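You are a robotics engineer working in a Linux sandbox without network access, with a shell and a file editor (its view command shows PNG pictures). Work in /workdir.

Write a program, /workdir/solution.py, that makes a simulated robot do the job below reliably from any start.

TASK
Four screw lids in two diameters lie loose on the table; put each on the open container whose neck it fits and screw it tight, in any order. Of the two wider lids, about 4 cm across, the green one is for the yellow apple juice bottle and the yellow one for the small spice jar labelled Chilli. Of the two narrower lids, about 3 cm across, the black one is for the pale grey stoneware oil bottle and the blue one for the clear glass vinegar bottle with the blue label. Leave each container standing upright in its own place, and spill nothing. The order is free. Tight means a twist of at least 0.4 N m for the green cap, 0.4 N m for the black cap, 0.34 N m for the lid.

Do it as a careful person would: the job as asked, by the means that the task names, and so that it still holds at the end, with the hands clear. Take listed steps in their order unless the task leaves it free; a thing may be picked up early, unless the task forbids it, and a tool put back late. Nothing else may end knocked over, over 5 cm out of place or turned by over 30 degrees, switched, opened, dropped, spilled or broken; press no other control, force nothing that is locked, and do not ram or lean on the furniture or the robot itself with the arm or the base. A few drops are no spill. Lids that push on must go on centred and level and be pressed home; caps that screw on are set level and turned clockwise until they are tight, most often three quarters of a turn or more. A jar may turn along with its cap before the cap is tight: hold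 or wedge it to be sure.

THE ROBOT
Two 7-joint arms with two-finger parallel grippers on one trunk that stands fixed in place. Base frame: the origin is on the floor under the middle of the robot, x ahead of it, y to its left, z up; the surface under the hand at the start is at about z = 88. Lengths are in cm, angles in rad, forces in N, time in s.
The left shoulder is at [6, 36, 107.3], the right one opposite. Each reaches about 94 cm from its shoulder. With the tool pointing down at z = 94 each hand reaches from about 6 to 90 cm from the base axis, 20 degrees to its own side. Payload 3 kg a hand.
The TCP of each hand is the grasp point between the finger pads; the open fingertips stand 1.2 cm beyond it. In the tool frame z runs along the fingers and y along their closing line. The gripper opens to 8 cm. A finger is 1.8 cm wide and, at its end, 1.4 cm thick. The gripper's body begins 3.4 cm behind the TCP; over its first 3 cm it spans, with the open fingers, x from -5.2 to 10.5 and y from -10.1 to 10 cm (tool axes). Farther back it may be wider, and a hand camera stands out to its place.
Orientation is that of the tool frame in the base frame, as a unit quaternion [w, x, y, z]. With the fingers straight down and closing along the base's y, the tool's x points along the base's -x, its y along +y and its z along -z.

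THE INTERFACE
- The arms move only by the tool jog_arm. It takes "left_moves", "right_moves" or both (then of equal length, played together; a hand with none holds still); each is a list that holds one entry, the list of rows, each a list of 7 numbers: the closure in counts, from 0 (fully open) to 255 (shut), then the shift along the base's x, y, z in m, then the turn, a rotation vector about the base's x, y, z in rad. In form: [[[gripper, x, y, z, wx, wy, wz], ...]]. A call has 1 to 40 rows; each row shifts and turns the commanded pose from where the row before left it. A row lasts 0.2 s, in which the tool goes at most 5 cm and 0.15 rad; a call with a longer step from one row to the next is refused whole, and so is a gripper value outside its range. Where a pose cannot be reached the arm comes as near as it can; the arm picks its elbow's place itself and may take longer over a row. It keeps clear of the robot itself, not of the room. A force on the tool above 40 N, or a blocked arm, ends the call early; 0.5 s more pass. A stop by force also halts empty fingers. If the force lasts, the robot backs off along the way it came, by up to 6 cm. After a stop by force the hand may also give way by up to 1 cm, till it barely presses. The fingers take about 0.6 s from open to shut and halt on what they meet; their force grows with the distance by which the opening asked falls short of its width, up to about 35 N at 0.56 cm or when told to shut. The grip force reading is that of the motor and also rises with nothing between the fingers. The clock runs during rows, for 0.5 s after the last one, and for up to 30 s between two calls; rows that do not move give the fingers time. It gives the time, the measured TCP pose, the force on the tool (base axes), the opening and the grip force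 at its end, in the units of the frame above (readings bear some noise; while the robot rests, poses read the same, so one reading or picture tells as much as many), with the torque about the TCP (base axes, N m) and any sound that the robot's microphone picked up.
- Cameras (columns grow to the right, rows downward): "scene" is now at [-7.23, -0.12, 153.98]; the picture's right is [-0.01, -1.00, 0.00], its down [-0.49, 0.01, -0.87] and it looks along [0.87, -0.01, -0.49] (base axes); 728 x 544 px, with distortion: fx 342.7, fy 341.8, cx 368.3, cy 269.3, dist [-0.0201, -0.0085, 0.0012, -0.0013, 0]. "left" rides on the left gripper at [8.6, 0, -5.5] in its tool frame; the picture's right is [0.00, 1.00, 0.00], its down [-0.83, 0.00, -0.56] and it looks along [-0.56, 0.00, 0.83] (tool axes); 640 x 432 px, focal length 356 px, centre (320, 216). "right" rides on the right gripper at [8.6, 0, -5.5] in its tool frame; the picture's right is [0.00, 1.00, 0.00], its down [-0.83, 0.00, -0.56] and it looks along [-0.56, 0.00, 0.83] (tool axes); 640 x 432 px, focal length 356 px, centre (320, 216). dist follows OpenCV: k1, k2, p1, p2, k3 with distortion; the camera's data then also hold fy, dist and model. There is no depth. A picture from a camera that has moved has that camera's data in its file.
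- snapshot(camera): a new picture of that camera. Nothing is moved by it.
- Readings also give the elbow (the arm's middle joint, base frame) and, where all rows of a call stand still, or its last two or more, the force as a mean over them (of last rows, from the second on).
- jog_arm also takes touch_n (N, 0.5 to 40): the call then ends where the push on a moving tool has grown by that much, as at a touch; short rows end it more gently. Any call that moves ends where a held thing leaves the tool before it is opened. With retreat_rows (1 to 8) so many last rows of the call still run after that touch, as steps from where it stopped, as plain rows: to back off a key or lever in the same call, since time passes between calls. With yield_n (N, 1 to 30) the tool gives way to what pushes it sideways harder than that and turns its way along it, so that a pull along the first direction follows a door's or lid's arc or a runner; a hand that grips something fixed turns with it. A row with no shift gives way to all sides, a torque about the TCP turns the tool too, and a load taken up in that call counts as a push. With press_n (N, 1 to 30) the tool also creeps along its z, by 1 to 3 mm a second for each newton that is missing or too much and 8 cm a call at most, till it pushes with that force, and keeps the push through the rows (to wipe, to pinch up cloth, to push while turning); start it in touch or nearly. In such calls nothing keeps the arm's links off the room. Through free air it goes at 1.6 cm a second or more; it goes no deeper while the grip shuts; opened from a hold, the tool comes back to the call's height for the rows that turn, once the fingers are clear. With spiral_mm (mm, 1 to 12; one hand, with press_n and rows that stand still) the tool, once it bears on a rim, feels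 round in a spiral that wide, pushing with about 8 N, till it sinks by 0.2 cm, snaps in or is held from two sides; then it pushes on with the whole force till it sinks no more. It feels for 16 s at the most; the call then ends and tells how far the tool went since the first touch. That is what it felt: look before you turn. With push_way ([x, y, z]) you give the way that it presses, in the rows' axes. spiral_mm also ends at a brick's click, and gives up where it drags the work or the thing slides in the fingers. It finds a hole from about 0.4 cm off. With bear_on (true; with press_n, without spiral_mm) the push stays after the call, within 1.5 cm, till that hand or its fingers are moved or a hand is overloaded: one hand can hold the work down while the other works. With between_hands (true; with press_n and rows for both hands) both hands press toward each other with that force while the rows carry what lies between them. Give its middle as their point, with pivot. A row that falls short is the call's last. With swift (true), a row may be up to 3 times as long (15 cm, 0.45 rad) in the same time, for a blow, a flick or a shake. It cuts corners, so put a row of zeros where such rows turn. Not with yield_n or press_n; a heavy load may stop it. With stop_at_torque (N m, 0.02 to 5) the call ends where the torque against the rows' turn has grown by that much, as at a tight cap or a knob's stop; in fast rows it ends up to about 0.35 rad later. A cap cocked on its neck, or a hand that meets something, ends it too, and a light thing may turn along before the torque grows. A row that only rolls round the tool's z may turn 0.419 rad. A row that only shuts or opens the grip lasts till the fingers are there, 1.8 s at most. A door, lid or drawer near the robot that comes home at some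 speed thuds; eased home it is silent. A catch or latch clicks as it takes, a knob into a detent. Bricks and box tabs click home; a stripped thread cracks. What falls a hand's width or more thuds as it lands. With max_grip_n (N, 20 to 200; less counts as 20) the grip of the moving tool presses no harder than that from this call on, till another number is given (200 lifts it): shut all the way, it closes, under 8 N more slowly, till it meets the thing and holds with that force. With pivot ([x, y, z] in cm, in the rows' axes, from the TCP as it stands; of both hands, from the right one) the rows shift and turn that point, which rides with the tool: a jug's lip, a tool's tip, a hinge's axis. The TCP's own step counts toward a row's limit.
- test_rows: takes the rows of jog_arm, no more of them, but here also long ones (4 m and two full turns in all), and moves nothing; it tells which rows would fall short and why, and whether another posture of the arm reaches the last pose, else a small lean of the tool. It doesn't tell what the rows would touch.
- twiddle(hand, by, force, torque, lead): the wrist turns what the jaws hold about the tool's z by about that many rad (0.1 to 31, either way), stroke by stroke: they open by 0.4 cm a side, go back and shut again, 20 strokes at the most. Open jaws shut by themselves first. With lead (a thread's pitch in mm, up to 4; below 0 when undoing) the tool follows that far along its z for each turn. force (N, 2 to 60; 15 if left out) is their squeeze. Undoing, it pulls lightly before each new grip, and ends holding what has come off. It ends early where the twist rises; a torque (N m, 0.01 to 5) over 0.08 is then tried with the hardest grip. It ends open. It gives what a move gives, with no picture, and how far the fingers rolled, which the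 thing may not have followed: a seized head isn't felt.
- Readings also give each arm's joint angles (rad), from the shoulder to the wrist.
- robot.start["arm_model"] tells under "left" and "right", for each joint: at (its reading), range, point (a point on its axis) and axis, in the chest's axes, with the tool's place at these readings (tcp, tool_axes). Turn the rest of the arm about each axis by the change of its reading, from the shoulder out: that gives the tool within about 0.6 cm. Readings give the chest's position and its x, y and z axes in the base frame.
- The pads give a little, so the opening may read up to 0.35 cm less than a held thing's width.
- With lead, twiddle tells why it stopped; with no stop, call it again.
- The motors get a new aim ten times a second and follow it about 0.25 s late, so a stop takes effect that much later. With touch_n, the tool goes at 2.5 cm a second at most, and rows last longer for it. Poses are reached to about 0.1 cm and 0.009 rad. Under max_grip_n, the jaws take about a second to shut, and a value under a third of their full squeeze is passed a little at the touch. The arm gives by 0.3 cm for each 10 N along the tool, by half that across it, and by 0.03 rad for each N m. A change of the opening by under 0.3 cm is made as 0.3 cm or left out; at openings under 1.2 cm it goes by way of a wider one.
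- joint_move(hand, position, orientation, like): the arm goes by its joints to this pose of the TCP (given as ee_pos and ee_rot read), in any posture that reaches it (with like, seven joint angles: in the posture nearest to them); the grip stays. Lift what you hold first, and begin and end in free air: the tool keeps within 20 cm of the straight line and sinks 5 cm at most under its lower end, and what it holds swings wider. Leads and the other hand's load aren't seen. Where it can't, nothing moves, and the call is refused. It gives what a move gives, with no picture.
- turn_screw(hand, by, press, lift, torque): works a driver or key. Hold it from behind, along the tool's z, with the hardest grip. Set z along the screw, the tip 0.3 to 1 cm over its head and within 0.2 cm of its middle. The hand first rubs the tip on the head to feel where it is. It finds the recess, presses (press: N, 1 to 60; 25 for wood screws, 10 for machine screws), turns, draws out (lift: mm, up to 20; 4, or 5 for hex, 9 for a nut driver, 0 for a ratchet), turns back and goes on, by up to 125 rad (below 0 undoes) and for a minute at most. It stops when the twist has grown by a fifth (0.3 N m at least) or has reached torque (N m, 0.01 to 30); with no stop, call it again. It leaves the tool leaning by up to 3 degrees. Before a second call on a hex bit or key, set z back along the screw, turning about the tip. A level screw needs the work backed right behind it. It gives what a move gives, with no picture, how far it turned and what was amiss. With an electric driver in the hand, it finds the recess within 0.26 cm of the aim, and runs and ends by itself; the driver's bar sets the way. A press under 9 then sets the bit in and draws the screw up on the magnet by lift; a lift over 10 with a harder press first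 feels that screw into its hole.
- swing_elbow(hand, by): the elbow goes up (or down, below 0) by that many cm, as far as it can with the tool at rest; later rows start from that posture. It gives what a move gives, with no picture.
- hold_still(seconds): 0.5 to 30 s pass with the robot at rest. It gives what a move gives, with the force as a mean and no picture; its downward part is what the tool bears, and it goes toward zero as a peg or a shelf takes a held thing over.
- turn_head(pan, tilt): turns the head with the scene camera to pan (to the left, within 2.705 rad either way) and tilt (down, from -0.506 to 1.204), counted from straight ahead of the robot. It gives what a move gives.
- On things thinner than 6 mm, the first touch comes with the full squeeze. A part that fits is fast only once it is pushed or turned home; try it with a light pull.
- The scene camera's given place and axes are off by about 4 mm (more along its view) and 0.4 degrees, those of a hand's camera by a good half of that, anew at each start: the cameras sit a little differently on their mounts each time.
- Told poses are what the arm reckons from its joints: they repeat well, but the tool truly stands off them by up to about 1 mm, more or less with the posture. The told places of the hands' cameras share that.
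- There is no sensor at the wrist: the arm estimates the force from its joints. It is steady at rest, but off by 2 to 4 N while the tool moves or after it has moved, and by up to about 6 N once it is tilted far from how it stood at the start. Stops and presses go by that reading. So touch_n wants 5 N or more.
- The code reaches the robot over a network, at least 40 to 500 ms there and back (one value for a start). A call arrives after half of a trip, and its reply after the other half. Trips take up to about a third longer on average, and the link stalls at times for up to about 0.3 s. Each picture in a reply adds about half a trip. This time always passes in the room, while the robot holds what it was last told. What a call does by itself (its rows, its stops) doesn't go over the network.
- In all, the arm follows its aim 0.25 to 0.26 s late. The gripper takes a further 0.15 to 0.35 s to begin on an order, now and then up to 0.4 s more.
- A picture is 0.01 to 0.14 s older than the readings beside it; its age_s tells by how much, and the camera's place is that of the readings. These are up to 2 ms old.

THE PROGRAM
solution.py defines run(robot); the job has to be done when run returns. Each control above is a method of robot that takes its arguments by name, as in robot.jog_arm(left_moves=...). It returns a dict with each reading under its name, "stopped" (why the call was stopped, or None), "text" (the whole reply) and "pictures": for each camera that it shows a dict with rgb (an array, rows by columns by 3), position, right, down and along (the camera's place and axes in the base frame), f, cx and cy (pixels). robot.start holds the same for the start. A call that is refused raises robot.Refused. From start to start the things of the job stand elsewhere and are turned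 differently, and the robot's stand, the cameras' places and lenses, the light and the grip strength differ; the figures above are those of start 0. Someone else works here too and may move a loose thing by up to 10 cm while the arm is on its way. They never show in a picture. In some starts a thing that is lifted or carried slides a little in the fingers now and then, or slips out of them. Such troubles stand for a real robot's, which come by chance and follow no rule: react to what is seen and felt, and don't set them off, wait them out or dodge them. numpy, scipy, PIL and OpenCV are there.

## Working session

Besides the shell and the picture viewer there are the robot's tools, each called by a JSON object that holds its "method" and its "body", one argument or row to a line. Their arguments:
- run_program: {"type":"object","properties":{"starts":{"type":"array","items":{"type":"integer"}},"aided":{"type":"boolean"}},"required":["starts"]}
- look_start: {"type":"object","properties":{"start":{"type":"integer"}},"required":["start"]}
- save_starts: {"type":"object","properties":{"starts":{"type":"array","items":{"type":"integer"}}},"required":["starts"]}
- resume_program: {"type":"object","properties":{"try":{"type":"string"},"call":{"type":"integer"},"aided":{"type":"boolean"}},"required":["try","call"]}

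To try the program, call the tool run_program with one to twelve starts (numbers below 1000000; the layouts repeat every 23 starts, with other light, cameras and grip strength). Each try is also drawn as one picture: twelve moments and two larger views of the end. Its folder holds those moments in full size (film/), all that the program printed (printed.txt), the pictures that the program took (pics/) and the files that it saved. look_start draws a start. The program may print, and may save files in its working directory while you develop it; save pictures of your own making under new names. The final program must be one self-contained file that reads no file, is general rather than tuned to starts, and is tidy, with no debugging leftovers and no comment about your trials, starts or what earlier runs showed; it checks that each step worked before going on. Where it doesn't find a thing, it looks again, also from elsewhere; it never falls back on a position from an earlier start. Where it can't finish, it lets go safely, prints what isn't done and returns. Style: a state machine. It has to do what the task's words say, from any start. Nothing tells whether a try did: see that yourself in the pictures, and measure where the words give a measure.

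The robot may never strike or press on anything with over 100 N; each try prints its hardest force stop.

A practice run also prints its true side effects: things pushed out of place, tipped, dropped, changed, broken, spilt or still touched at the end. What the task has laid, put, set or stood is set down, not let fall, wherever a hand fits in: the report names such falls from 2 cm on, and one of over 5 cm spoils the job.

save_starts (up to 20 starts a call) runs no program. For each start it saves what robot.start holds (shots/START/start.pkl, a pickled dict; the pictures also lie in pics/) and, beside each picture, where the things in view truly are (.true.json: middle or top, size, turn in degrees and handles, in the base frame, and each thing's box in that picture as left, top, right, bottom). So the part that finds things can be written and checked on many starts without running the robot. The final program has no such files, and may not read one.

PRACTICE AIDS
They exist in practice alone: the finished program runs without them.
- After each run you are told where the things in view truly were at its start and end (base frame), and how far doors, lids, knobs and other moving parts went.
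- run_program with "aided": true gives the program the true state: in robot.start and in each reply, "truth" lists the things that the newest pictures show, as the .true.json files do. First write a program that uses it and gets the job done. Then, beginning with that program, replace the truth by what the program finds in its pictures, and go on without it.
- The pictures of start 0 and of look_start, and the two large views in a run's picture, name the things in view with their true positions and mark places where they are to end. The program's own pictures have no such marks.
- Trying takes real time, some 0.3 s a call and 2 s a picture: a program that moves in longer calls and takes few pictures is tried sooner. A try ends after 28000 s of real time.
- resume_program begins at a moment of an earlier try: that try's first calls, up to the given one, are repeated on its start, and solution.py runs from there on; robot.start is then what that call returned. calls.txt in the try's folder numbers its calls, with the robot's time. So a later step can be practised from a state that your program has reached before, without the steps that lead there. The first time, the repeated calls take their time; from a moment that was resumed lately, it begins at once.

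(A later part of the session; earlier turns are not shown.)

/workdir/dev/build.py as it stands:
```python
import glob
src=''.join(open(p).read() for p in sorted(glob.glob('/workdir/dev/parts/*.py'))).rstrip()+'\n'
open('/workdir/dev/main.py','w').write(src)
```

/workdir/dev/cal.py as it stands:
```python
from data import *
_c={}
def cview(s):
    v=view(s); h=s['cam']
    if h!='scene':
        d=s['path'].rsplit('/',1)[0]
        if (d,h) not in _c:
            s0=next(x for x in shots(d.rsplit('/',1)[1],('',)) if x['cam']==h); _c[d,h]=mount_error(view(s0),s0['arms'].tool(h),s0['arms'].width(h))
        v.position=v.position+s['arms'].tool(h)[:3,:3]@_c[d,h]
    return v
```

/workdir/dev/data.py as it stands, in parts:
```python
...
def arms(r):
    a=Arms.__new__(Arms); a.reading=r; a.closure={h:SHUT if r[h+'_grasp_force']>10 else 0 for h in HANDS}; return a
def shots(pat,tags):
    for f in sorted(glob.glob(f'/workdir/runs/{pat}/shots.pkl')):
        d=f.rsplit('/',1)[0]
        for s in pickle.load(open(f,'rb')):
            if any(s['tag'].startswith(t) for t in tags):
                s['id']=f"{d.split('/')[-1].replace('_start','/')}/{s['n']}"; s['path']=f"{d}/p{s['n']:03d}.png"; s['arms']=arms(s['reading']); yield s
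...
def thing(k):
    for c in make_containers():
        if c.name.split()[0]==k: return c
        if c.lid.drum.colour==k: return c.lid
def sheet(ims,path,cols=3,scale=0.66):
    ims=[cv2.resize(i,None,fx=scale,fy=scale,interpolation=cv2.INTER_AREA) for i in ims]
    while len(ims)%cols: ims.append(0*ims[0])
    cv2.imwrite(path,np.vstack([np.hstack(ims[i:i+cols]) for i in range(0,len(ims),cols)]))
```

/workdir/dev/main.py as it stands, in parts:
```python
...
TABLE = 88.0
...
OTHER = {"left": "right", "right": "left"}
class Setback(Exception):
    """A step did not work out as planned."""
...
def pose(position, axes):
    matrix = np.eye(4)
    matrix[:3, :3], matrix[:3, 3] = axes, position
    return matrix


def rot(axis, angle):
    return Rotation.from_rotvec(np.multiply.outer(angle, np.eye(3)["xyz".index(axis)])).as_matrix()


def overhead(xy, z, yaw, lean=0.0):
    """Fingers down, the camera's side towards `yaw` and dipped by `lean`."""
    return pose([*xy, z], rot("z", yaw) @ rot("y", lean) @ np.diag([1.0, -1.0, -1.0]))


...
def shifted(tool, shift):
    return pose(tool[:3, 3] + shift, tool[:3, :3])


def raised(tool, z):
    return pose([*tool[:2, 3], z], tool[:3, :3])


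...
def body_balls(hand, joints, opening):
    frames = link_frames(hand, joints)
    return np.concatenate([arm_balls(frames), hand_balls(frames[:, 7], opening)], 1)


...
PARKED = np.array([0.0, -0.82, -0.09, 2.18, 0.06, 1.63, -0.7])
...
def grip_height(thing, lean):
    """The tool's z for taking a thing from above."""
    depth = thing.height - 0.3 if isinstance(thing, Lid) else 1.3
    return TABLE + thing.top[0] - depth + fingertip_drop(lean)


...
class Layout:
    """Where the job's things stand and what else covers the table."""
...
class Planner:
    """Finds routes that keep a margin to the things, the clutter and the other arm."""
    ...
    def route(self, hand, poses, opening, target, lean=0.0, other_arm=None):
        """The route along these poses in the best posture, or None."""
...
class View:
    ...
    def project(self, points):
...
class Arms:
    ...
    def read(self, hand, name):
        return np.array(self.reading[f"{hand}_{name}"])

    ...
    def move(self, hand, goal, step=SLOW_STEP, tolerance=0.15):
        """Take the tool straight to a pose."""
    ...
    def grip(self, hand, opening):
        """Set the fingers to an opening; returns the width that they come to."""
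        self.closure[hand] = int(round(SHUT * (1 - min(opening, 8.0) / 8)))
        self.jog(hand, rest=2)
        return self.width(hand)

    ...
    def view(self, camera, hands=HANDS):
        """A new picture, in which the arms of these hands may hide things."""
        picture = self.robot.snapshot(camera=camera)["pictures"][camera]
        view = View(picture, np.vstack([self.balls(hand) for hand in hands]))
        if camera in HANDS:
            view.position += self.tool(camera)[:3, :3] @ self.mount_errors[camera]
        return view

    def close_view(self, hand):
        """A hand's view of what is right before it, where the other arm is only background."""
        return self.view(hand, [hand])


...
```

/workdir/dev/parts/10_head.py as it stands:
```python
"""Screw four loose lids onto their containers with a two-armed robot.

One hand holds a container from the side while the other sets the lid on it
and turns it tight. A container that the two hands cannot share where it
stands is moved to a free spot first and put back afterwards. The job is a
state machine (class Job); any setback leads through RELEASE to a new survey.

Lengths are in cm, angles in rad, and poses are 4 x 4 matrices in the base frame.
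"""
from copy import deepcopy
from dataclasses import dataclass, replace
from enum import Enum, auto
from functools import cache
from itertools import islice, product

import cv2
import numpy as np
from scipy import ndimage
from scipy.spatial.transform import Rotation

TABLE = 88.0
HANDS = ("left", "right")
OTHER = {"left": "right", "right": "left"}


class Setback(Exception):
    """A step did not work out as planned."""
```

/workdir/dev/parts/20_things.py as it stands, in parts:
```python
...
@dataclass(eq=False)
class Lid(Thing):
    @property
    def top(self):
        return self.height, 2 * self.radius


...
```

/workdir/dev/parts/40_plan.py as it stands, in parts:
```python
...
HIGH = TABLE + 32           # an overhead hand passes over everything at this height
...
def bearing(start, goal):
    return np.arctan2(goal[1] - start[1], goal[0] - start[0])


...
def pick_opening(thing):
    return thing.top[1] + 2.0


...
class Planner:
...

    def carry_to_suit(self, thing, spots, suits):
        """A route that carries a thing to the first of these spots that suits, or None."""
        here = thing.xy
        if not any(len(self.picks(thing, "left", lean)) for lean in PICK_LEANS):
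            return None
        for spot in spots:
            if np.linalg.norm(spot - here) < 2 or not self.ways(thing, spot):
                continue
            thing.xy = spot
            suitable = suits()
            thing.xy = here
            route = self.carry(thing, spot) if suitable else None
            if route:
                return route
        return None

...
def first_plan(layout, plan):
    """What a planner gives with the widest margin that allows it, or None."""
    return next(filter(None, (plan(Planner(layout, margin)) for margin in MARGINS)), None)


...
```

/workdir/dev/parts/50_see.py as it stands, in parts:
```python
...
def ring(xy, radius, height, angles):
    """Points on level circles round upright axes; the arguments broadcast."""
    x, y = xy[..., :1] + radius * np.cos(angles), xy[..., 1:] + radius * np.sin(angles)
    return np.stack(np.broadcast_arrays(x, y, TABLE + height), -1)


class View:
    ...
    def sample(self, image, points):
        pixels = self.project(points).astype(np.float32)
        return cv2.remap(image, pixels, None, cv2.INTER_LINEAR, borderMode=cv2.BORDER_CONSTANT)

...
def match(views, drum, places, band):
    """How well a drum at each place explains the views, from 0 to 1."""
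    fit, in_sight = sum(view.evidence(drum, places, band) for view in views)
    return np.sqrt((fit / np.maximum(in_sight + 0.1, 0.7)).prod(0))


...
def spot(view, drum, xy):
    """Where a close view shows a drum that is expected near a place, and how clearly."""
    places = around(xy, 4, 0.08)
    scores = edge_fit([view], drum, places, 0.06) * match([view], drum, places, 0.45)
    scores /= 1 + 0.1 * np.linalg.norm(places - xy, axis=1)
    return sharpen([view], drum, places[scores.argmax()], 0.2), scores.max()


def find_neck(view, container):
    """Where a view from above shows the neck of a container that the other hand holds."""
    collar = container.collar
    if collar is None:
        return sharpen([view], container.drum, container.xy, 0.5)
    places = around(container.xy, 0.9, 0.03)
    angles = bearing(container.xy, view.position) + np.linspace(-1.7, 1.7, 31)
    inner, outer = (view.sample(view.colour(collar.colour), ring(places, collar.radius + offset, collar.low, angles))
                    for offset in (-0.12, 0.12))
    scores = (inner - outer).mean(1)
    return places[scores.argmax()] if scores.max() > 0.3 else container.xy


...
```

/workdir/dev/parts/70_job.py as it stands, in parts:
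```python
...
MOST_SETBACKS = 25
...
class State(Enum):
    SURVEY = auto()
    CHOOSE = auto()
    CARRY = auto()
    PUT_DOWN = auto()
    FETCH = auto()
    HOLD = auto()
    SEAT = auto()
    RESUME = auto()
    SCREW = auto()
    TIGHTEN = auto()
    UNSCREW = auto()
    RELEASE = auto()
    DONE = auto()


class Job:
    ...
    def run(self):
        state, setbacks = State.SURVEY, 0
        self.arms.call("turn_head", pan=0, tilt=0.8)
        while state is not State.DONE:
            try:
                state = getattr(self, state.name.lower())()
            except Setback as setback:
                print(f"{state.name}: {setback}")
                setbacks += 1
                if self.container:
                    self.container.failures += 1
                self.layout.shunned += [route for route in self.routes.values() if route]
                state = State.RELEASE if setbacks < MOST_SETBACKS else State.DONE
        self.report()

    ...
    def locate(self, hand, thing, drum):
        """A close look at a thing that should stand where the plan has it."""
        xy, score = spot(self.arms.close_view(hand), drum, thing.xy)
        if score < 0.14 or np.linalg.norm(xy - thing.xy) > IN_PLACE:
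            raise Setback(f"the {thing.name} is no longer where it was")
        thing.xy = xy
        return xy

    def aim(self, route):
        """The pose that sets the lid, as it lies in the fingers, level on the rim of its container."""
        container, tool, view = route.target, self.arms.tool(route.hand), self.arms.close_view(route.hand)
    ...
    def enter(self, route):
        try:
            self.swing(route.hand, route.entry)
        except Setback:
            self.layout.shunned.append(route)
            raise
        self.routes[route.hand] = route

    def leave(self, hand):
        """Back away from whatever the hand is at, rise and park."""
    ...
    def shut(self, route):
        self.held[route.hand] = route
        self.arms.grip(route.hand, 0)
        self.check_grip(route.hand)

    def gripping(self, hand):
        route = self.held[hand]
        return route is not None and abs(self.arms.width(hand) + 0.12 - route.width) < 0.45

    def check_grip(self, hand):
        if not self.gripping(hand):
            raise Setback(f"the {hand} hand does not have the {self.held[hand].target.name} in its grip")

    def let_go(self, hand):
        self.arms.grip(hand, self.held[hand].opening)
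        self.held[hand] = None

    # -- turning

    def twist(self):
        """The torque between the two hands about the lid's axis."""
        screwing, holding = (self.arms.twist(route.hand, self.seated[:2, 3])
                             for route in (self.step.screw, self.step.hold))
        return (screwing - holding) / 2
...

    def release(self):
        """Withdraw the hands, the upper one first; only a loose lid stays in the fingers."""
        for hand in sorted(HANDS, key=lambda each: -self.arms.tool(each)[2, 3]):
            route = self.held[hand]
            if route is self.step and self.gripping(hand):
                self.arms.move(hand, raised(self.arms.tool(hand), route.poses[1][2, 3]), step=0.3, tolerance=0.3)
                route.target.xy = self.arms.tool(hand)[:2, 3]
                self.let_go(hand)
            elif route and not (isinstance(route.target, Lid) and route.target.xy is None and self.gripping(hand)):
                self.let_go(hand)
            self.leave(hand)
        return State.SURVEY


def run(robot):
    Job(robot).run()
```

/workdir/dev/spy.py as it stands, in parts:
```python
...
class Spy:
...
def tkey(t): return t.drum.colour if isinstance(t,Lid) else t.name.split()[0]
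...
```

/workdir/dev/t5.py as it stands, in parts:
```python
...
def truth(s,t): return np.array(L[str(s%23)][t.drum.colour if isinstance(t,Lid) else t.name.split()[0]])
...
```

View /workdir/out/a.png

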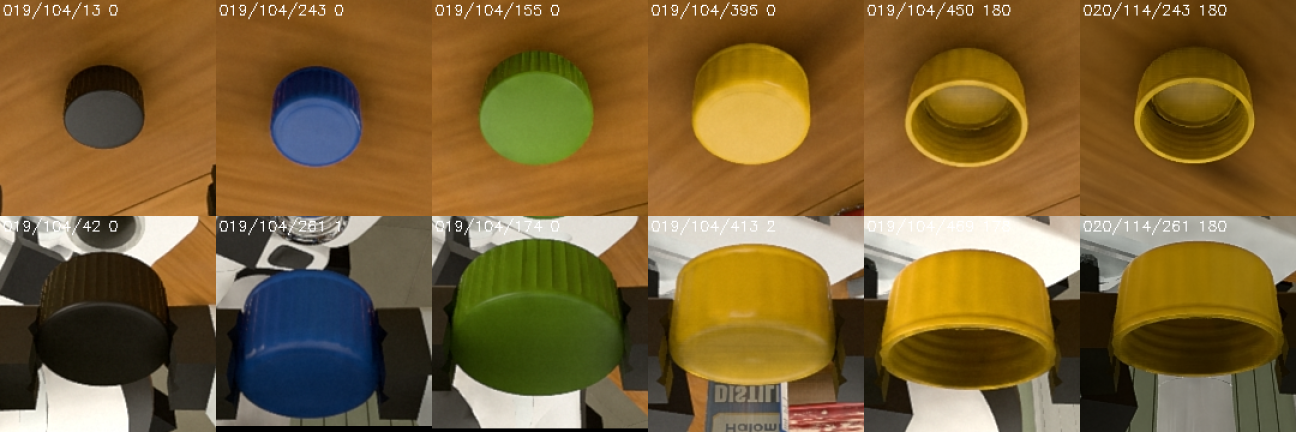

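```bash
cd /workdir/dev; export OMP_NUM_THREADS=1 OPENBLAS_NUM_THREADS=1; cat > t28.py <<'E'
from main import *
np.set_printoptions(precision=2,suppress=True,linewidth=200)
L=Layout(); L.front=35
for c,xy in zip(L.containers,((55,12),(50,35),(50,-15),(55,-35))): c.xy=c.home=np.array(xy,float)
lid=L.lids[3]; P=Planner(L,1.4); res=[]
for x,y,z in ((48,0,126),(55,0,126),(50,-10,126),(50,10,126)):
  for dh,roll,q in product((0,-0.5,0.5),np.arange(-2,3)*np.pi/4,(1,-1)):
    F=pose((x,y,z),rot('z',np.pi/2+dh)@rot('y',-np.pi/2)@rot('z',roll)); G=F@pose((0,0,lid.height),rot('z',q*np.pi/2)@rot('x',np.pi))
    g,t=(f@overhead((0,0),grip_height(lid,0)-TABLE,0) for f in (F,G))
    a=P.route('right',[shifted(g,-6*g[:3,2]),g],6,lid)
    if not a: continue
    b=P.route('left',[shifted(t,-8*t[:3,2]),t],6,lid,0,body_balls('right',a.end,4)[0][:-6])
    if b: res.append((np.linalg.norm(a.entry-PARKED)+np.linalg.norm(b.entry-PARKED),(x,y,z),dh,round(roll,2),q,a.entry,b.entry))
for r in sorted(res,key=lambda r:r[0])[:10]: print(round(r[0],2),*r[1:])
print(len(res))
E
python3 t28.py
```

```text
4.06 (50, 10, 126) 0 0.79 1 [ 0.93 -0.2  -0.44  2.21  1.73  1.09  0.27] [ 0.62 -0.38 -0.59  2.35  1.41  1.42 -1.24]
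4.19 (50, -10, 126) 0 0.79 1 [ 0.51 -0.36 -0.5   2.35  1.44  1.46  0.33] [-0.51 -0.3   0.85  2.23  1.92  1.38 -1.24]
4.25 (50, -10, 126) 0 1.57 1 [ 0.58 -0.37 -0.55  2.35  1.42  1.43 -0.45] [-0.53 -0.31  0.87  2.23  1.92  1.39 -2.02]
4.26 (50, 10, 126) 0.5 0.79 1 [0.24 0.21 0.1  1.75 1.49 1.71 0.39] [-0.22 -0.78  0.31  2.69  1.96  1.18 -1.18]
4.27 (50, 10, 126) 0.5 1.57 1 [ 0.06  0.22  0.3   1.75  1.46  1.68 -0.39] [ 0.06 -0.73  0.11  2.68  1.9   1.01 -2.02]
4.34 (50, -10, 126) -0.5 1.57 1 [ 0.4  -0.73 -0.14  2.66  1.84  0.81 -0.51] [-0.15  0.24  0.54  1.75  1.41  1.64 -1.96]
4.35 (50, 10, 126) 0 1.57 1 [-0.49 -0.3   0.84  2.23  1.91  1.37 -0.45] [ 0.67 -0.4  -0.63  2.35  1.4   1.4  -2.02]
4.43 (50, 10, 126) 0 0.0 1 [ 1.02 -0.21 -0.52  2.21  1.72  1.07  1.05] [ 0.57 -0.37 -0.55  2.35  1.42  1.44 -0.45]
4.44 (50, -10, 126) 0 1.57 -1 [ 0.58 -0.37 -0.55  2.35  1.42  1.43 -0.45] [ 1.04 -0.22 -0.54  2.21  1.72  1.07  1.05]
4.48 (50, -10, 126) -0.5 0.79 1 [ 1.03 -0.89 -0.57  2.63  1.73  0.38  0.15] [-0.05  0.23  0.43  1.75  1.43  1.66 -1.18]
111
```

```bash
cd /workdir/dev; export OMP_NUM_THREADS=1 OPENBLAS_NUM_THREADS=1; python3 - <<'E'
p='parts/20_things.py'; s=open(p).read()
s=s.replace('''class Lid(Thing):
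    @property''','''class Lid(Thing):
    upside_down: bool = False

    @property''')
open(p,'w').write(s)
p='parts/40_plan.py'; s=open(p).read()
s=s.replace('''    def carry_to_suit(self''','''    def reach(self, hand, lid, place, lean, other_arm=None):
        """A route straight to the grip on a lid that is to be at this pose in the air."""
        tool = place @ overhead((0, 0), grip_height(lid, lean) - TABLE, 0, lean)
        return self.route(hand, [shifted(tool, -8 * tool[:3, 2]), tool], pick_opening(lid), lid, lean, other_arm)

    def handover(self, taken):
        """Routes on which a hand holds out the lid that it took, and the other takes it by its far face."""
        lid, quarter = taken.target, np.pi / 2 if taken.hand == "right" else -np.pi / 2
        for aside, roll in product((0, 10, -10), (0.5, 1)):
            axes = rot("z", quarter) @ rot("y", -np.pi / 2) @ rot("z", roll * quarter)
            place = pose((50, aside, HIGH + 6), axes)
            give = self.reach(taken.hand, lid, place, taken.lean)
            if give:
                giver = body_balls(give.hand, give.end, 2 * lid.radius)[0, :-6]
                place = place @ pose((0, 0, lid.height), rot("z", quarter) @ rot("x", np.pi))
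                take = self.reach(OTHER[give.hand], lid, place, 0.0, giver)
                if take:
                    return give, take
        return None

    def carry_to_suit(self''')
open(p,'w').write(s)
p='parts/50_see.py'; s=open(p).read()
s=s.replace('''def find_neck(''','''def shows_inside(view, lid):
    """Whether a close view looks into a lid: its far wall is then much darker than its rim."""
    angles = bearing(view.position, lid.xy) + np.linspace(-0.8, 0.8, 9)
    radii = lid.radius - np.arange(0, 0.85, 0.05)[:, None]
    brightness = view.sample(view.channels[2], ring(lid.xy[None], radii, lid.height, angles)).mean(1)
    return brightness[9:].mean() < 0.7 * brightness[2:6].max()


def find_neck(''')
open(p,'w').write(s)
p='parts/70_job.py'; s=open(p).read()
s=s.replace('''        xy, score = spot(self.arms.close_view(hand), drum, thing.xy)
''','''        view = self.arms.close_view(hand)
        xy, score = spot(view, drum, thing.xy)
''').replace('''        thing.xy = xy
        return xy
''','''        thing.xy = xy
        if isinstance(thing, Lid):
            thing.upside_down = shows_inside(view, thing)
        return xy
''').replace('''        self.check_grip(route.hand)
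        return State.HOLD
''','''        self.check_grip(route.hand)
        return State.FLIP if route.target.upside_down else State.HOLD

    def flip(self):
        """Turn a lid that lay upside down by passing it to the other hand."""
        routes = first_plan(self.layout, lambda planner: planner.handover(self.step.fetch))
        if not routes:
            raise Setback(f"there is no way to turn the {self.container.lid.name} over")
        give, take = routes
        self.container.failures += 1
        self.arms.grip(take.hand, take.opening)
        for route in routes:
            self.enter(route)
            self.check_grip(give.hand)
            self.arms.move(route.hand, shifted(route.poses[1], -2.5 * route.poses[1][:3, 2]))
            self.arms.move(route.hand, route.poses[1], step=0.6)
        self.shut(take)
        self.let_go(give.hand)
        return State.RELEASE
''').replace('''    FETCH = auto()
''','''    FETCH = auto()
    FLIP = auto()
''')
open(p,'w').write(s)
E
python3 build.py; cat > fault.py <<'E'
exec(open('/workdir/dev/aided2_sol.py').read())
class Faulty(Watched):
    done=set()
    def once(self,k):
        if k in self.done: return False
        self.done.add(k); return True
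    def locate(self,hand,thing,drum):
        xy=super().locate(hand,thing,drum)
        if isinstance(thing,Lid) and self.arms.robot.tag.startswith('fetch'):
            t=self.arms.robot.truth[tkey(thing)]['tilt']; print(tkey(thing),t,thing.upside_down,end='; ')
            thing.upside_down=self.once(thing.name) or t>90
            if not thing.upside_down:
                self.container.tight=True; raise Setback('skip')
        return xy
def run(robot): Faulty(Spy(robot)).run()
E
cp fault.py ../solution.py
```

```text
(no output)
```

{"method": "run_program", "body": {
  "starts": [112,119],
  "aided": true
}}

```text
start 112: the program ran to its end; ended at 783 s after 396 calls; force stops 0; side effects: none; picture: runs/021_start112/film.png
truly, at the start (base frame, cm): apple juice bottle middle [57.7, 36.4, 97.9], turned -169.0 degrees; stoneware oil bottle middle [56.0, 14.5, 98.6], turned -51.0 degrees; condiment bottle middle [41.2, -35.0, 99.6], turned -1.0 degrees; spice jar middle [50.1, -2.6, 93.0], turned 42.0 degrees; lid middle [45.0, -23.0, 88.9], turned -90.0 degrees; lid middle [45.0, -9.0, 88.9], turned -90.0 degrees
truly, at the end (base frame, cm): apple juice bottle middle [57.7, 36.4, 97.9], turned -169.0 degrees; stoneware oil bottle middle [56.0, 14.5, 98.6], turned -51.0 degrees; condiment bottle middle [41.2, -35.0, 99.6], turned -1.0 degrees; spice jar middle [50.1, -2.6, 93.0], turned 42.0 degrees
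black 0 True; black 179 True; black 0 True; FETCH: skip
blue 0 False; blue 180 True; blue 0 False; FETCH: skip
yellow 0 False; yellow 180 True; yellow 0 False; FETCH: skip
green 0 False; green 180 True; green 0 False; FETCH: skip

start 119: the program ran to its end; ended at 827 s after 393 calls; force stops 0; side effects: none; picture: runs/021_start119/film.png
truly, at the start (base frame, cm): apple juice bottle middle [54.5, 39.1, 97.9], turned -91.0 degrees; stoneware oil bottle middle [58.6, 22.9, 98.6], turned -49.0 degrees; condiment bottle middle [54.8, -28.1, 99.6], turned 114.0 degrees; spice jar middle [45.1, 2.1, 93.0], turned 0.0 degrees; lid middle [50.0, -18.0, 88.9], turned -90.0 degrees; lid middle [50.0, -4.0, 88.9], turned -90.0 degrees; green cap middle [50.0, 25.0, 88.8], turned -90.0 degrees; black cap middle [50.0, 10.0, 88.8], turned -90.0 degrees
truly, at the end (base frame, cm): apple juice bottle middle [54.5, 39.1, 97.9], turned -91.0 degrees; stoneware oil bottle middle [58.6, 22.9, 98.6], turned -49.0 degrees; condiment bottle middle [54.8, -28.1, 99.6], turned 114.0 degrees; spice jar middle [45.1, 2.1, 93.0], turned 0.0 degrees
black 0 False; black 179 True; black 0 True; FETCH: skip
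green 0 False; green 180 False; green 0 False; FETCH: skip
blue 0 False; blue 180 True; blue 0 False; FETCH: skip
yellow 0 False; yellow 180 True; yellow 0 False; FETCH: skip
```

```bash
cd /workdir/dev; export OMP_NUM_THREADS=1 OPENBLAS_NUM_THREADS=1; cat > t27.py <<'E'
from cal import *
ims=[]
for s in shots('021*',('fetch:',)):
    k=s['tag'].split(':')[1]; l=thing(k); tr=s['truth'][k]
    if tr['tilt']<90 and k!='black': continue
    v=cview(s); p=v.project(np.array(tr['centre'])).astype(int); im=cv2.imread(s['path']); l.xy,_=spot(v,l.drum,np.array(tr['centre'][:2]))
    im=cv2.resize(im[p[1]-50:p[1]+60,p[0]-55:p[0]+55],None,fx=2,fy=2,interpolation=cv2.INTER_CUBIC)
    if k=='black': im=cv2.convertScaleAbs(im,alpha=2)
    for q in v.project(ring(l.xy,l.radius,l.height,np.linspace(0,6.28,20))): cv2.circle(im,tuple(((q-p+(55,50)+.25)*2).astype(int).tolist()),1,(255,0,255),-1)
    cv2.putText(im,f"{s['id']} {tr['tilt']}",(2,12),0,0.4,(255,255,255),1); ims.append((k,len(ims),im))
sheet([i[-1] for i in sorted(ims)],'/workdir/out/a.png',6,1)
E
python3 t27.py
```

```text
(no output)
```

View /workdir/out/a.png

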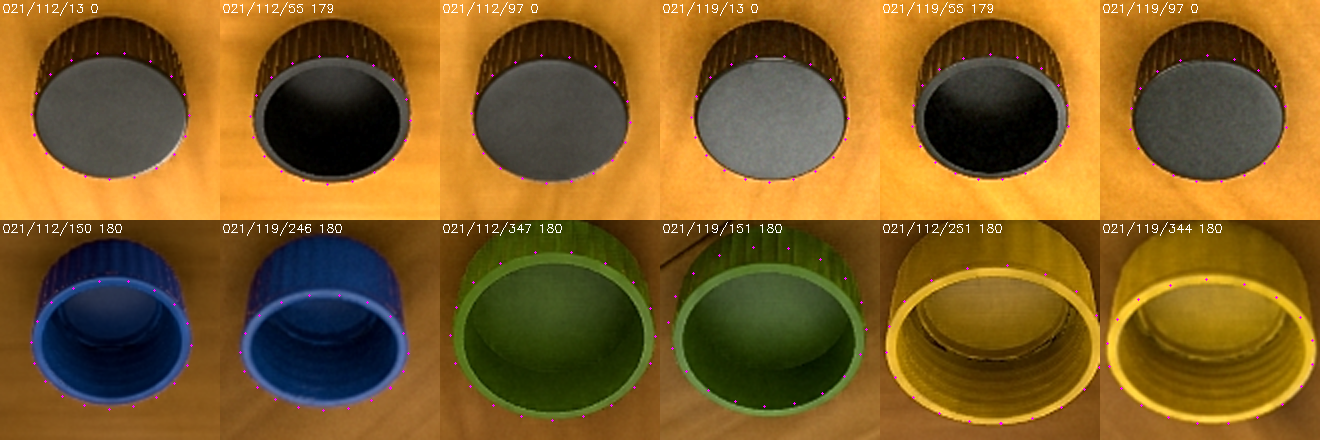

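```bash
cd /workdir/dev; export OMP_NUM_THREADS=1 OPENBLAS_NUM_THREADS=1; cat > t29.py <<'E'
from cal import *
import collections
by=collections.defaultdict(list)
for s in shots('0[12]*',('fetch:','carry:')):
    k=s['tag'].split(':')[1]; l=thing(k)
    if not isinstance(l,Lid) or (s['id'].startswith('013/1/2') and k=='blue'): continue
    tr=s['truth'][k]; v=cview(s); l.xy,sc=spot(v,l.drum,np.array(tr['centre'][:2])); e=np.linalg.norm(l.xy-tr['centre'][:2])
    if e>1: continue
    far=bearing(v.position,l.xy); arc=np.linspace(-0.8,0.8,9); B=v.channels[2]
    def prof(sh,a): return v.sample(B,ring(l.xy[None],l.radius*sh[:,None],l.height,a+arc)).mean(1)
    wall=prof(np.linspace(0.4,0.7,5),far); floor=prof(np.linspace(0.4,0.7,5),far+np.pi); rim=prof(np.linspace(0.7,1,10),far+np.pi)
    by[k,tr['tilt']>90].append([wall.mean()/floor.mean(),wall.mean()/rim.max(),wall.min()/rim.max(),wall.mean()/max(rim.max(),floor.max()),sc,e])
for k,r in sorted(by.items()): print(k,len(r),np.min(r,0),np.max(r,0))
E
python3 t29.py
```

```text
('black', False) 51 [0.87 0.75 0.72 0.75 0.34 0.  ] [1.24 1.32 1.3  1.18 0.7  0.21]
('black', True) 2 [0.03 0.02 0.01 0.02 0.31 0.06] [0.09 0.05 0.03 0.05 0.32 0.06]
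('blue', False) 47 [0.97 0.92 0.92 0.92 0.39 0.03] [1.11 1.11 1.1  1.09 0.62 0.19]
('blue', True) 2 [0.81 0.37 0.29 0.37 0.49 0.13] [1.4  0.49 0.42 0.49 0.55 0.17]
('green', False) 46 [0.98 0.98 0.98 0.98 0.27 0.03] [1.13 1.14 1.13 1.1  0.49 0.22]
('green', True) 2 [0.43 0.33 0.3  0.33 0.28 0.03] [0.62 0.43 0.39 0.43 0.33 0.31]
('yellow', False) 41 [1.   0.94 0.94 0.94 0.37 0.  ] [1.07 1.1  1.1  1.06 0.65 0.35]
('yellow', True) 7 [0.71 0.45 0.39 0.45 0.24 0.07] [0.81 0.55 0.51 0.55 0.41 0.25]
```

```bash
cd /workdir/dev; export OMP_NUM_THREADS=1 OPENBLAS_NUM_THREADS=1; python3 - <<'E'
p='parts/50_see.py'; s=open(p).read()
a=s.index('def shows_inside'); b=s.index('def find_neck(')
s=s[:a]+'''def shows_inside(view, lid):
    """Whether a close view looks into a lid: its far wall is then much darker than its near rim."""
    near = bearing(lid.xy, view.position) + np.linspace(-0.8, 0.8, 9)
    rim, wall = (view.sample(view.channels[2], ring(lid.xy[None], lid.radius * shares[:, None], lid.height, angles))
                 for shares, angles in ((np.linspace(0.7, 1, 10), near), (np.linspace(0.4, 0.7, 5), near + np.pi)))
    return wall.mean() < 0.66 * rim.mean(1).max()


'''+s[b:]
open(p,'w').write(s)
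E
python3 build.py; cat > t30.py <<'E'
# how things sit in the fingers over time: offset along the tool and tilt against it, per hold
import glob,re,sys,numpy as np
for f in sorted(glob.glob(f'/workdir/runs/{sys.argv[1]}/log.txt')):
    out=[]; tcp=None; base={}
    for l in open(f):
        if l[0]!=' ':
            m=re.match(r'(\d+) t(\d+) (\S+) .*?-> \[([-\d., ]+)\].* w([\d.]+)/([\d.]+)',l)
            if m: n,t,tag=m[1],m[2],m[3]; tcp=np.array(eval(m[4])); force=float(m[6])
            continue
        m=re.match(r'\s+(black|blue|green|yellow) \[([-\d., ]+)\] tilt ([\d.]+)',l)
        if m and tcp is not None and force>10 and tag.split(':')[0] in('fetch','seat','put_down','release','flip'):
            d=np.linalg.norm(np.array(eval(m[2]))-tcp)
            if d>3: continue
            b=base.setdefault(m[1],d)
            if abs(d-b)>0.25: out.append(f'{n}:{tag[:4]}:{m[1]} {b:.1f}>{d:.1f} z{tcp[2]:.0f} t{m[3]}'); base[m[1]]=d
    if out: print(f.split('/')[-2],'; '.join(out))
E
python3 t30.py '0[12][057]*'
```

```text
015_start3 163:fetc:black 1.0>0.8 z120 t0
017_start100 221:fetc:yellow 0.9>1.1 z132 t4
017_start101 228:seat:yellow 0.9>1.1 z103 t5; 324:put_:green 0.9>1.2 z126 t10; 343:fetc:green 1.2>0.8 z120 t0
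017_start104 221:seat:yellow 0.8>1.2 z103 t4
017_start105 149:seat:blue 0.9>1.2 z120 t0; 240:seat:yellow 0.8>1.1 z103 t0
017_start106 29:seat:blue 0.9>1.2 z120 t0; 198:fetc:black 0.8>1.0 z132 t10
017_start108 422:rele:black 1.0>0.8 z110 t0
020_start113 144:fetc:blue 0.8>1.1 z132 t3; 226:fetc:yellow 0.8>1.1 z132 t4
020_start114 267:rele:yellow 0.8>1.3 z130 t166; 297:fetc:yellow 1.3>1.1 z120 t179; 317:rele:yellow 1.1>2.0 z130 t173; 342:fetc:yellow 2.0>0.8 z120 t180
020_start115 28:seat:black 0.8>1.2 z133 t11; 182:fetc:yellow 0.9>1.2 z132 t3; 350:rele:yellow 1.2>0.9 z98 t0
020_start116 19:fetc:black 0.7>1.1 z132 t10; 81:fetc:green 0.7>1.0 z127 t3; 230:fetc:blue 0.9>0.6 z120 t0
020_start117 29:seat:black 0.7>1.1 z129 t14; 151:seat:yellow 0.8>1.1 z134 t5; 230:fetc:blue 0.7>1.0 z132 t8
020_start118 179:fetc:black 1.1>0.7 z120 t0
020_start122 310:rele:black 1.1>0.8 z110 t1
```

```bash
cd /workdir/dev; python3 - <<'E'
p='parts/70_job.py'; s=open(p).read()
s=s.replace('''    RELEASE = auto()
''','''    RELEASE = auto()
    GIVE_UP = auto()
''')
s=s.replace("state = State.RELEASE if setbacks < MOST_SETBACKS else State.DONE","state = State.RELEASE if setbacks < MOST_SETBACKS else State.GIVE_UP")
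a=s.index('    def release(self):'); b=s.index('def run(robot):')
s=s[:a]+'''    def release(self):
        """Withdraw the hands, the upper one first; only a loose lid stays in the fingers."""
        for hand in sorted(HANDS, key=lambda each: -self.arms.tool(each)[2, 3]):
            route, tool = self.held[hand], self.arms.tool(hand)
            if route is self.step and self.gripping(hand):
                self.arms.move(hand, raised(tool, route.poses[1][2, 3]), step=0.3, tolerance=0.3)
                route.target.xy = tool[:2, 3]
            if route and not self.has_loose_lid(hand):
                self.let_go(hand)
            self.leave(hand)
        return State.SURVEY

    def give_up(self):
        """Open the fingers from whatever stands on the table."""
        for hand in HANDS:
            if self.held[hand] and not self.has_loose_lid(hand):
                with suppress(Setback):
                    self.let_go(hand)
        return State.DONE


'''+s[b:]
s=s.replace('''    def check_grip(self, hand):''','''    def has_loose_lid(self, hand):
        return self.gripping(hand) and self.held[hand].target.xy is None

    def check_grip(self, hand):''')
open(p,'w').write(s)
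p='parts/10_head.py'; s=open(p).read()
s=s.replace("from copy import deepcopy","from contextlib import suppress\nfrom copy import deepcopy")
open(p,'w').write(s)
E
python3 build.py; cp aided2_sol.py ../solution.py
```

```text
(no output)
```

{"method": "run_program", "body": {
  "starts": [114,124,125,126,127,128,129,130,131,132,133,134],
  "aided": true
}}

```text
start 114: the program ran to its end; ended at 644 s after 298 calls; force stops 0; side effects: none; picture: runs/022_start114/film.png
truly, at the start (base frame, cm): apple juice bottle middle [49.1, 39.8, 97.9], turned -68.0 degrees; stoneware oil bottle middle [58.8, 19.9, 98.6], turned -51.0 degrees; condiment bottle middle [55.0, -30.4, 99.6], turned -23.0 degrees; spice jar middle [59.5, -21.9, 93.0], turned 91.0 degrees; lid middle [50.0, -13.0, 88.9], turned -90.0 degrees; black cap middle [50.0, 15.0, 88.8], turned -90.0 degrees; green cap middle [50.0, 30.0, 88.8], turned -90.0 degrees; lid middle [50.0, 1.0, 88.9], turned -90.0 degrees; lime middle [85.0, -24.4, 92.4], turned -87.0 degrees
truly, at the end (base frame, cm): apple juice bottle middle [48.7, 40.2, 97.9], turned -69.0 degrees; stoneware oil bottle middle [58.8, 19.8, 98.6], turned -52.0 degrees; condiment bottle middle [55.0, -30.4, 99.6], turned -24.0 degrees; spice jar middle [59.5, -22.0, 93.0], turned 89.0 degrees; green cap middle [48.7, 40.2, 107.4], turned 164.0 degrees; lid middle [55.0, -30.4, 110.7], turned 152.0 degrees; black cap middle [58.8, 19.8, 108.9], turned 53.0 degrees; lid middle [59.5, -22.0, 97.4], turned 78.0 degrees
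aim oil [ 0.05  0.47 -0.19] 6
aim apple [ 0.   -0.05  0.02] 4

start 124: the program ran to its end; ended at 1043 s after 448 calls; force stops 0; side effects: none; picture: runs/022_start124/film.png
truly, at the start (base frame, cm): apple juice bottle middle [39.8, 17.5, 97.9], turned -15.0 degrees; stoneware oil bottle middle [54.0, 28.2, 98.6], turned -48.0 degrees; condiment bottle middle [49.0, -35.0, 99.6], turned 77.0 degrees; spice jar middle [52.4, 15.8, 93.0], turned -157.0 degrees
truly, at the end (base frame, cm): apple juice bottle middle [39.9, 17.5, 97.9], turned -17.0 degrees; stoneware oil bottle middle [54.2, 28.0, 98.6], turned -51.0 degrees; condiment bottle middle [49.0, -35.0, 99.6], turned 77.0 degrees; spice jar middle [52.6, 15.6, 93.0], turned -156.0 degrees; black cap middle [54.2, 28.0, 108.9], turned 16.0 degrees; green cap middle [39.9, 17.5, 107.4], turned -131.0 degrees; lid middle [52.6, 15.6, 97.4], turned 15.0 degrees
HOLD: the vinegar bottle is no longer where it was
HOLD: the vinegar bottle is no longer where it was
HOLD: the vinegar bottle is no longer where it was
HOLD: the vinegar bottle is no longer where it was
HOLD: the vinegar bottle is no longer where it was
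Not done: the blue lid is not tight on the vinegar bottle.

start 125: the program ran to its end; ended at 616 s after 296 calls; force stops 0; side effects: none; picture: runs/022_start125/film.png
truly, at the start (base frame, cm): apple juice bottle middle [50.4, 38.0, 97.9], turned -120.0 degrees; stoneware oil bottle middle [58.9, 16.7, 98.6], turned 31.0 degrees; condiment bottle middle [60.4, -27.4, 99.6], turned 177.0 degrees; spice jar middle [51.6, -15.4, 93.0], turned 13.0 degrees; lid middle [50.0, -23.0, 88.9], turned -90.0 degrees
truly, at the end (base frame, cm): apple juice bottle middle [50.4, 38.0, 97.9], turned -121.0 degrees; stoneware oil bottle middle [59.0, 16.7, 98.6], turned 26.0 degrees; condiment bottle middle [60.5, -27.6, 99.6], turned 175.0 degrees; spice jar middle [51.6, -15.3, 93.0], turned 10.0 degrees; green cap middle [50.4, 38.0, 107.4], turned -99.0 degrees; lid middle [60.5, -27.6, 110.7], turned -81.0 degrees; black cap middle [59.0, 16.7, 108.9], turned 75.0 degrees; lid middle [51.6, -15.3, 97.5], turned -173.0 degrees

start 126: the program ran to its end; ended at 563 s after 269 calls; force stops 0; side effects: none; picture: runs/022_start126/film.png
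truly, at the start (base frame, cm): apple juice bottle middle [44.3, 39.6, 97.9], turned 101.0 degrees; stoneware oil bottle middle [55.8, 17.3, 98.6], turned 137.0 degrees; condiment bottle middle [52.4, -3.6, 99.6], turned 10.0 degrees; spice jar middle [51.6, -22.1, 93.0], turned -49.0 degrees; lid middle [45.0, -13.0, 88.9], turned -90.0 degrees; lid middle [45.0, 1.0, 88.9], turned -90.0 degrees
truly, at the end (base frame, cm): apple juice bottle middle [44.3, 39.6, 97.9], turned 100.0 degrees; stoneware oil bottle middle [55.6, 17.3, 98.6], turned 138.0 degrees; condiment bottle middle [52.4, -3.6, 99.6], turned 10.0 degrees; spice jar middle [51.4, -22.2, 93.0], turned -59.0 degrees; green cap middle [44.3, 39.6, 107.4], turned -115.0 degrees; black cap middle [55.6, 17.3, 108.9], turned 85.0 degrees; lid middle [51.4, -22.2, 97.4], turned -70.0 degrees; lid middle [52.4, -3.6, 110.7], turned -56.0 degrees
aim vinegar [-0.02  0.08  0.01] 3

start 127: the program ran to its end; ended at 600 s after 261 calls; force stops 0; side effects: none; picture: runs/022_start127/film.png
truly, at the start (base frame, cm): apple juice bottle middle [57.5, 38.5, 97.9], turned -156.0 degrees; stoneware oil bottle middle [61.8, 22.1, 98.6], turned -95.0 degrees; condiment bottle middle [58.0, -39.4, 99.6], turned 14.0 degrees; spice jar middle [60.0, -11.2, 93.0], turned 48.0 degrees; green cap middle [50.0, 20.0, 88.8], turned -90.0 degrees; lid middle [50.0, -23.0, 88.9], turned -90.0 degrees
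truly, at the end (base frame, cm): apple juice bottle middle [57.5, 38.4, 97.9], turned -157.0 degrees; stoneware oil bottle middle [61.8, 22.1, 98.6], turned -95.0 degrees; condiment bottle middle [58.1, -39.3, 99.6], turned 13.0 degrees; spice jar middle [59.3, -10.9, 93.0], turned 39.0 degrees; lid middle [58.1, -39.3, 110.7], turned 123.0 degrees; green cap middle [57.5, 38.4, 107.4], turned -102.0 degrees; black cap middle [61.8, 22.1, 108.9], turned -91.0 degrees

start 128: the program ran to its end; ended at 597 s after 263 calls; force stops 0; side effects: none; picture: runs/022_start128/film.png
truly, at the start (base frame, cm): apple juice bottle middle [46.7, 41.2, 97.9], turned 175.0 degrees; stoneware oil bottle middle [56.2, 15.7, 98.6], turned 22.0 degrees; condiment bottle middle [40.2, -30.2, 99.6], turned -14.0 degrees; spice jar middle [51.6, -2.6, 93.0], turned 117.0 degrees; lid middle [45.0, -18.0, 88.9], turned -90.0 degrees; lid middle [45.0, -4.0, 88.9], turned -90.0 degrees; black cap middle [45.0, 10.0, 88.8], turned -90.0 degrees
truly, at the end (base frame, cm): apple juice bottle middle [46.7, 41.2, 97.9], turned 174.0 degrees; stoneware oil bottle middle [56.2, 15.7, 98.6], turned 21.0 degrees; condiment bottle middle [40.2, -30.2, 99.6], turned -14.0 degrees; spice jar middle [51.6, -2.7, 93.0], turned 116.0 degrees; lid middle [40.2, -30.2, 110.7], turned -24.0 degrees; green cap middle [46.7, 41.2, 107.3], turned -86.0 degrees; black cap middle [56.2, 15.7, 108.9], turned 175.0 degrees
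locate vinegar bottle right [0.19 0.52]

start 129: the program ran to its end; ended at 773 s after 362 calls; force stops 0; side effects: none; picture: runs/022_start129/film.png
truly, at the start (base frame, cm): apple juice bottle middle [59.6, 33.1, 97.9], turned 143.0 degrees; stoneware oil bottle middle [54.9, 12.3, 98.6], turned 74.0 degrees; condiment bottle middle [63.1, -21.6, 99.6], turned -35.0 degrees; spice jar middle [56.4, -1.1, 93.0], turned -94.0 degrees; green cap middle [55.0, 20.0, 88.8], turned -90.0 degrees; black cap middle [55.0, 5.0, 88.8], turned -90.0 degrees; lid middle [55.0, -9.0, 88.9], turned -90.0 degrees; lid middle [55.0, -23.0, 88.9], turned -90.0 degrees
truly, at the end (base frame, cm): apple juice bottle middle [59.7, 33.0, 97.9], turned 142.0 degrees; stoneware oil bottle middle [55.0, 12.0, 98.6], turned 73.0 degrees; condiment bottle middle [63.1, -21.7, 99.6], turned -34.0 degrees; spice jar middle [56.5, -1.0, 93.0], turned -95.0 degrees; green cap middle [59.7, 33.0, 107.4], turned -135.0 degrees; lid middle [63.1, -21.7, 110.7], turned -176.0 degrees; black cap middle [55.0, 12.0, 108.8], turned 77.0 degrees

start 130: the program ran to its end; ended at 601 s after 279 calls; force stops 0; side effects: none; picture: runs/022_start130/film.png
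truly, at the start (base frame, cm): apple juice bottle middle [64.9, 34.0, 97.9], turned 124.0 degrees; stoneware oil bottle middle [62.1, 6.1, 98.6], turned -3.0 degrees; condiment bottle middle [62.0, -35.5, 99.6], turned 48.0 degrees; spice jar middle [63.9, -13.5, 93.0], turned 50.0 degrees; lid middle [55.0, -18.0, 88.9], turned -90.0 degrees; black cap middle [55.0, 10.0, 88.8], turned -90.0 degrees; green cap middle [55.0, 25.0, 88.8], turned -90.0 degrees
truly, at the end (base frame, cm): apple juice bottle middle [64.9, 34.0, 97.9], turned 124.0 degrees; stoneware oil bottle middle [62.1, 6.2, 98.6], turned -3.0 degrees; condiment bottle middle [61.9, -35.6, 99.6], turned 48.0 degrees; spice jar middle [63.8, -13.4, 93.0], turned 50.0 degrees; lid middle [61.9, -35.6, 110.7], turned 172.0 degrees; green cap middle [64.9, 34.0, 107.4], turned -112.0 degrees
aim spice [-0.07 -0.18 -0.06] 3
RELEASE: the left hand fell short
RELEASE: the left hand fell short
RELEASE: the left hand fell short

start 131: the program ran to its end; ended at 761 s after 330 calls; force stops 0; side effects: none; picture: runs/022_start131/film.png
truly, at the start (base frame, cm): apple juice bottle middle [46.1, 44.1, 97.9], turned 157.0 degrees; stoneware oil bottle middle [56.5, 23.1, 98.6], turned -92.0 degrees; condiment bottle middle [55.4, -33.0, 99.6], turned -124.0 degrees; spice jar middle [44.6, 16.2, 93.0], turned 90.0 degrees; green cap middle [50.0, 30.0, 88.8], turned -90.0 degrees; lid middle [50.0, -13.0, 88.9], turned -90.0 degrees; lid middle [50.0, 1.0, 88.9], turned -90.0 degrees; black cap middle [50.0, 15.0, 88.8], turned -90.0 degrees
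truly, at the end (base frame, cm): apple juice bottle middle [46.2, 43.7, 97.9], turned 158.0 degrees; stoneware oil bottle middle [56.5, 23.1, 98.6], turned -92.0 degrees; condiment bottle middle [54.6, -33.0, 99.6], turned -129.0 degrees; spice jar middle [44.9, 15.6, 93.0], turned 83.0 degrees; green cap middle [46.2, 43.7, 107.4], turned -89.0 degrees; lid middle [54.6, -33.0, 110.7], turned 95.0 degrees; black cap middle [56.5, 23.1, 108.9], turned 43.0 degrees; lid middle [44.9, 15.6, 97.5], turned -109.0 degrees
aim apple [-0.08 -0.26 -0.16] 3

start 132: the program ran to its end; ended at 560 s after 267 calls; force stops 0; side effects: none; picture: runs/022_start132/film.png
truly, at the start (base frame, cm): apple juice bottle middle [60.2, 36.8, 97.9], turned -117.0 degrees; stoneware oil bottle middle [57.1, 17.0, 98.6], turned -92.0 degrees; condiment bottle middle [57.8, -26.0, 99.6], turned -33.0 degrees; spice jar middle [57.4, 0.6, 93.0], turned 147.0 degrees; lid middle [50.0, -4.0, 88.9], turned -90.0 degrees; lid middle [50.0, -18.0, 88.9], turned -90.0 degrees; green cap middle [50.0, 25.0, 88.8], turned -90.0 degrees; black cap middle [50.0, 10.0, 88.8], turned -90.0 degrees
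truly, at the end (base frame, cm): apple juice bottle middle [60.2, 36.8, 97.9], turned -117.0 degrees; stoneware oil bottle middle [57.1, 17.0, 98.6], turned -93.0 degrees; condiment bottle middle [57.7, -26.0, 99.6], turned -35.0 degrees; spice jar middle [57.4, 0.5, 93.0], turned 148.0 degrees; lid middle [57.7, -26.0, 110.7], turned -159.0 degrees; green cap middle [60.2, 36.8, 107.4], turned -168.0 degrees; black cap middle [57.1, 17.0, 108.9], turned 108.0 degrees

start 133: the program ran to its end; ended at 747 s after 321 calls; force stops 0; side effects: none; picture: runs/022_start133/film.png
truly, at the start (base frame, cm): apple juice bottle middle [58.4, 24.3, 97.9], turned -37.0 degrees; stoneware oil bottle middle [60.3, 7.9, 98.6], turned -62.0 degrees; condiment bottle middle [57.8, -17.9, 99.6], turned -125.0 degrees; spice jar middle [46.9, -11.8, 93.0], turned 107.0 degrees; green cap middle [50.0, 25.0, 88.8], turned -90.0 degrees; lid middle [50.0, -18.0, 88.9], turned -90.0 degrees; lid middle [50.0, -4.0, 88.9], turned -90.0 degrees
truly, at the end (base frame, cm): apple juice bottle middle [58.9, 23.6, 97.9], turned -39.0 degrees; stoneware oil bottle middle [60.4, 7.8, 98.6], turned -63.0 degrees; condiment bottle middle [57.8, -17.9, 99.6], turned -125.0 degrees; spice jar middle [47.0, -11.6, 93.0], turned 107.0 degrees; lid middle [57.8, -17.9, 110.7], turned -46.0 degrees; green cap middle [58.9, 23.6, 107.4], turned -114.0 degrees; lid middle [47.0, -11.6, 97.4], turned 20.0 degrees; black cap middle [60.4, 7.8, 108.9], turned -172.0 degrees

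start 134: the program ran to its end; ended at 700 s after 280 calls; force stops 0; side effects: none; picture: runs/022_start134/film.png
truly, at the start (base frame, cm): apple juice bottle middle [53.7, 44.2, 97.9], turned -56.0 degrees; stoneware oil bottle middle [59.3, 20.7, 98.6], turned -122.0 degrees; condiment bottle middle [54.5, -37.5, 99.6], turned -49.0 degrees; spice jar middle [56.8, 1.2, 93.0], turned -66.0 degrees; green cap middle [50.0, 25.0, 88.8], turned -90.0 degrees
truly, at the end (base frame, cm): apple juice bottle middle [53.6, 44.1, 97.9], turned -61.0 degrees; stoneware oil bottle middle [59.3, 20.7, 98.6], turned -122.0 degrees; condiment bottle middle [54.6, -37.4, 99.6], turned -49.0 degrees; spice jar middle [57.0, 2.6, 93.0], turned -71.0 degrees; lid middle [54.6, -37.4, 110.7], turned 109.0 degrees; green cap middle [53.6, 44.1, 107.4], turned -73.0 degrees; black cap middle [59.3, 20.7, 108.9], turned 63.0 degrees
FETCH: the right hand was stopped: stopped in row 21 (right hand): the held thing left the tool; the commanded pose is now the measured one
```

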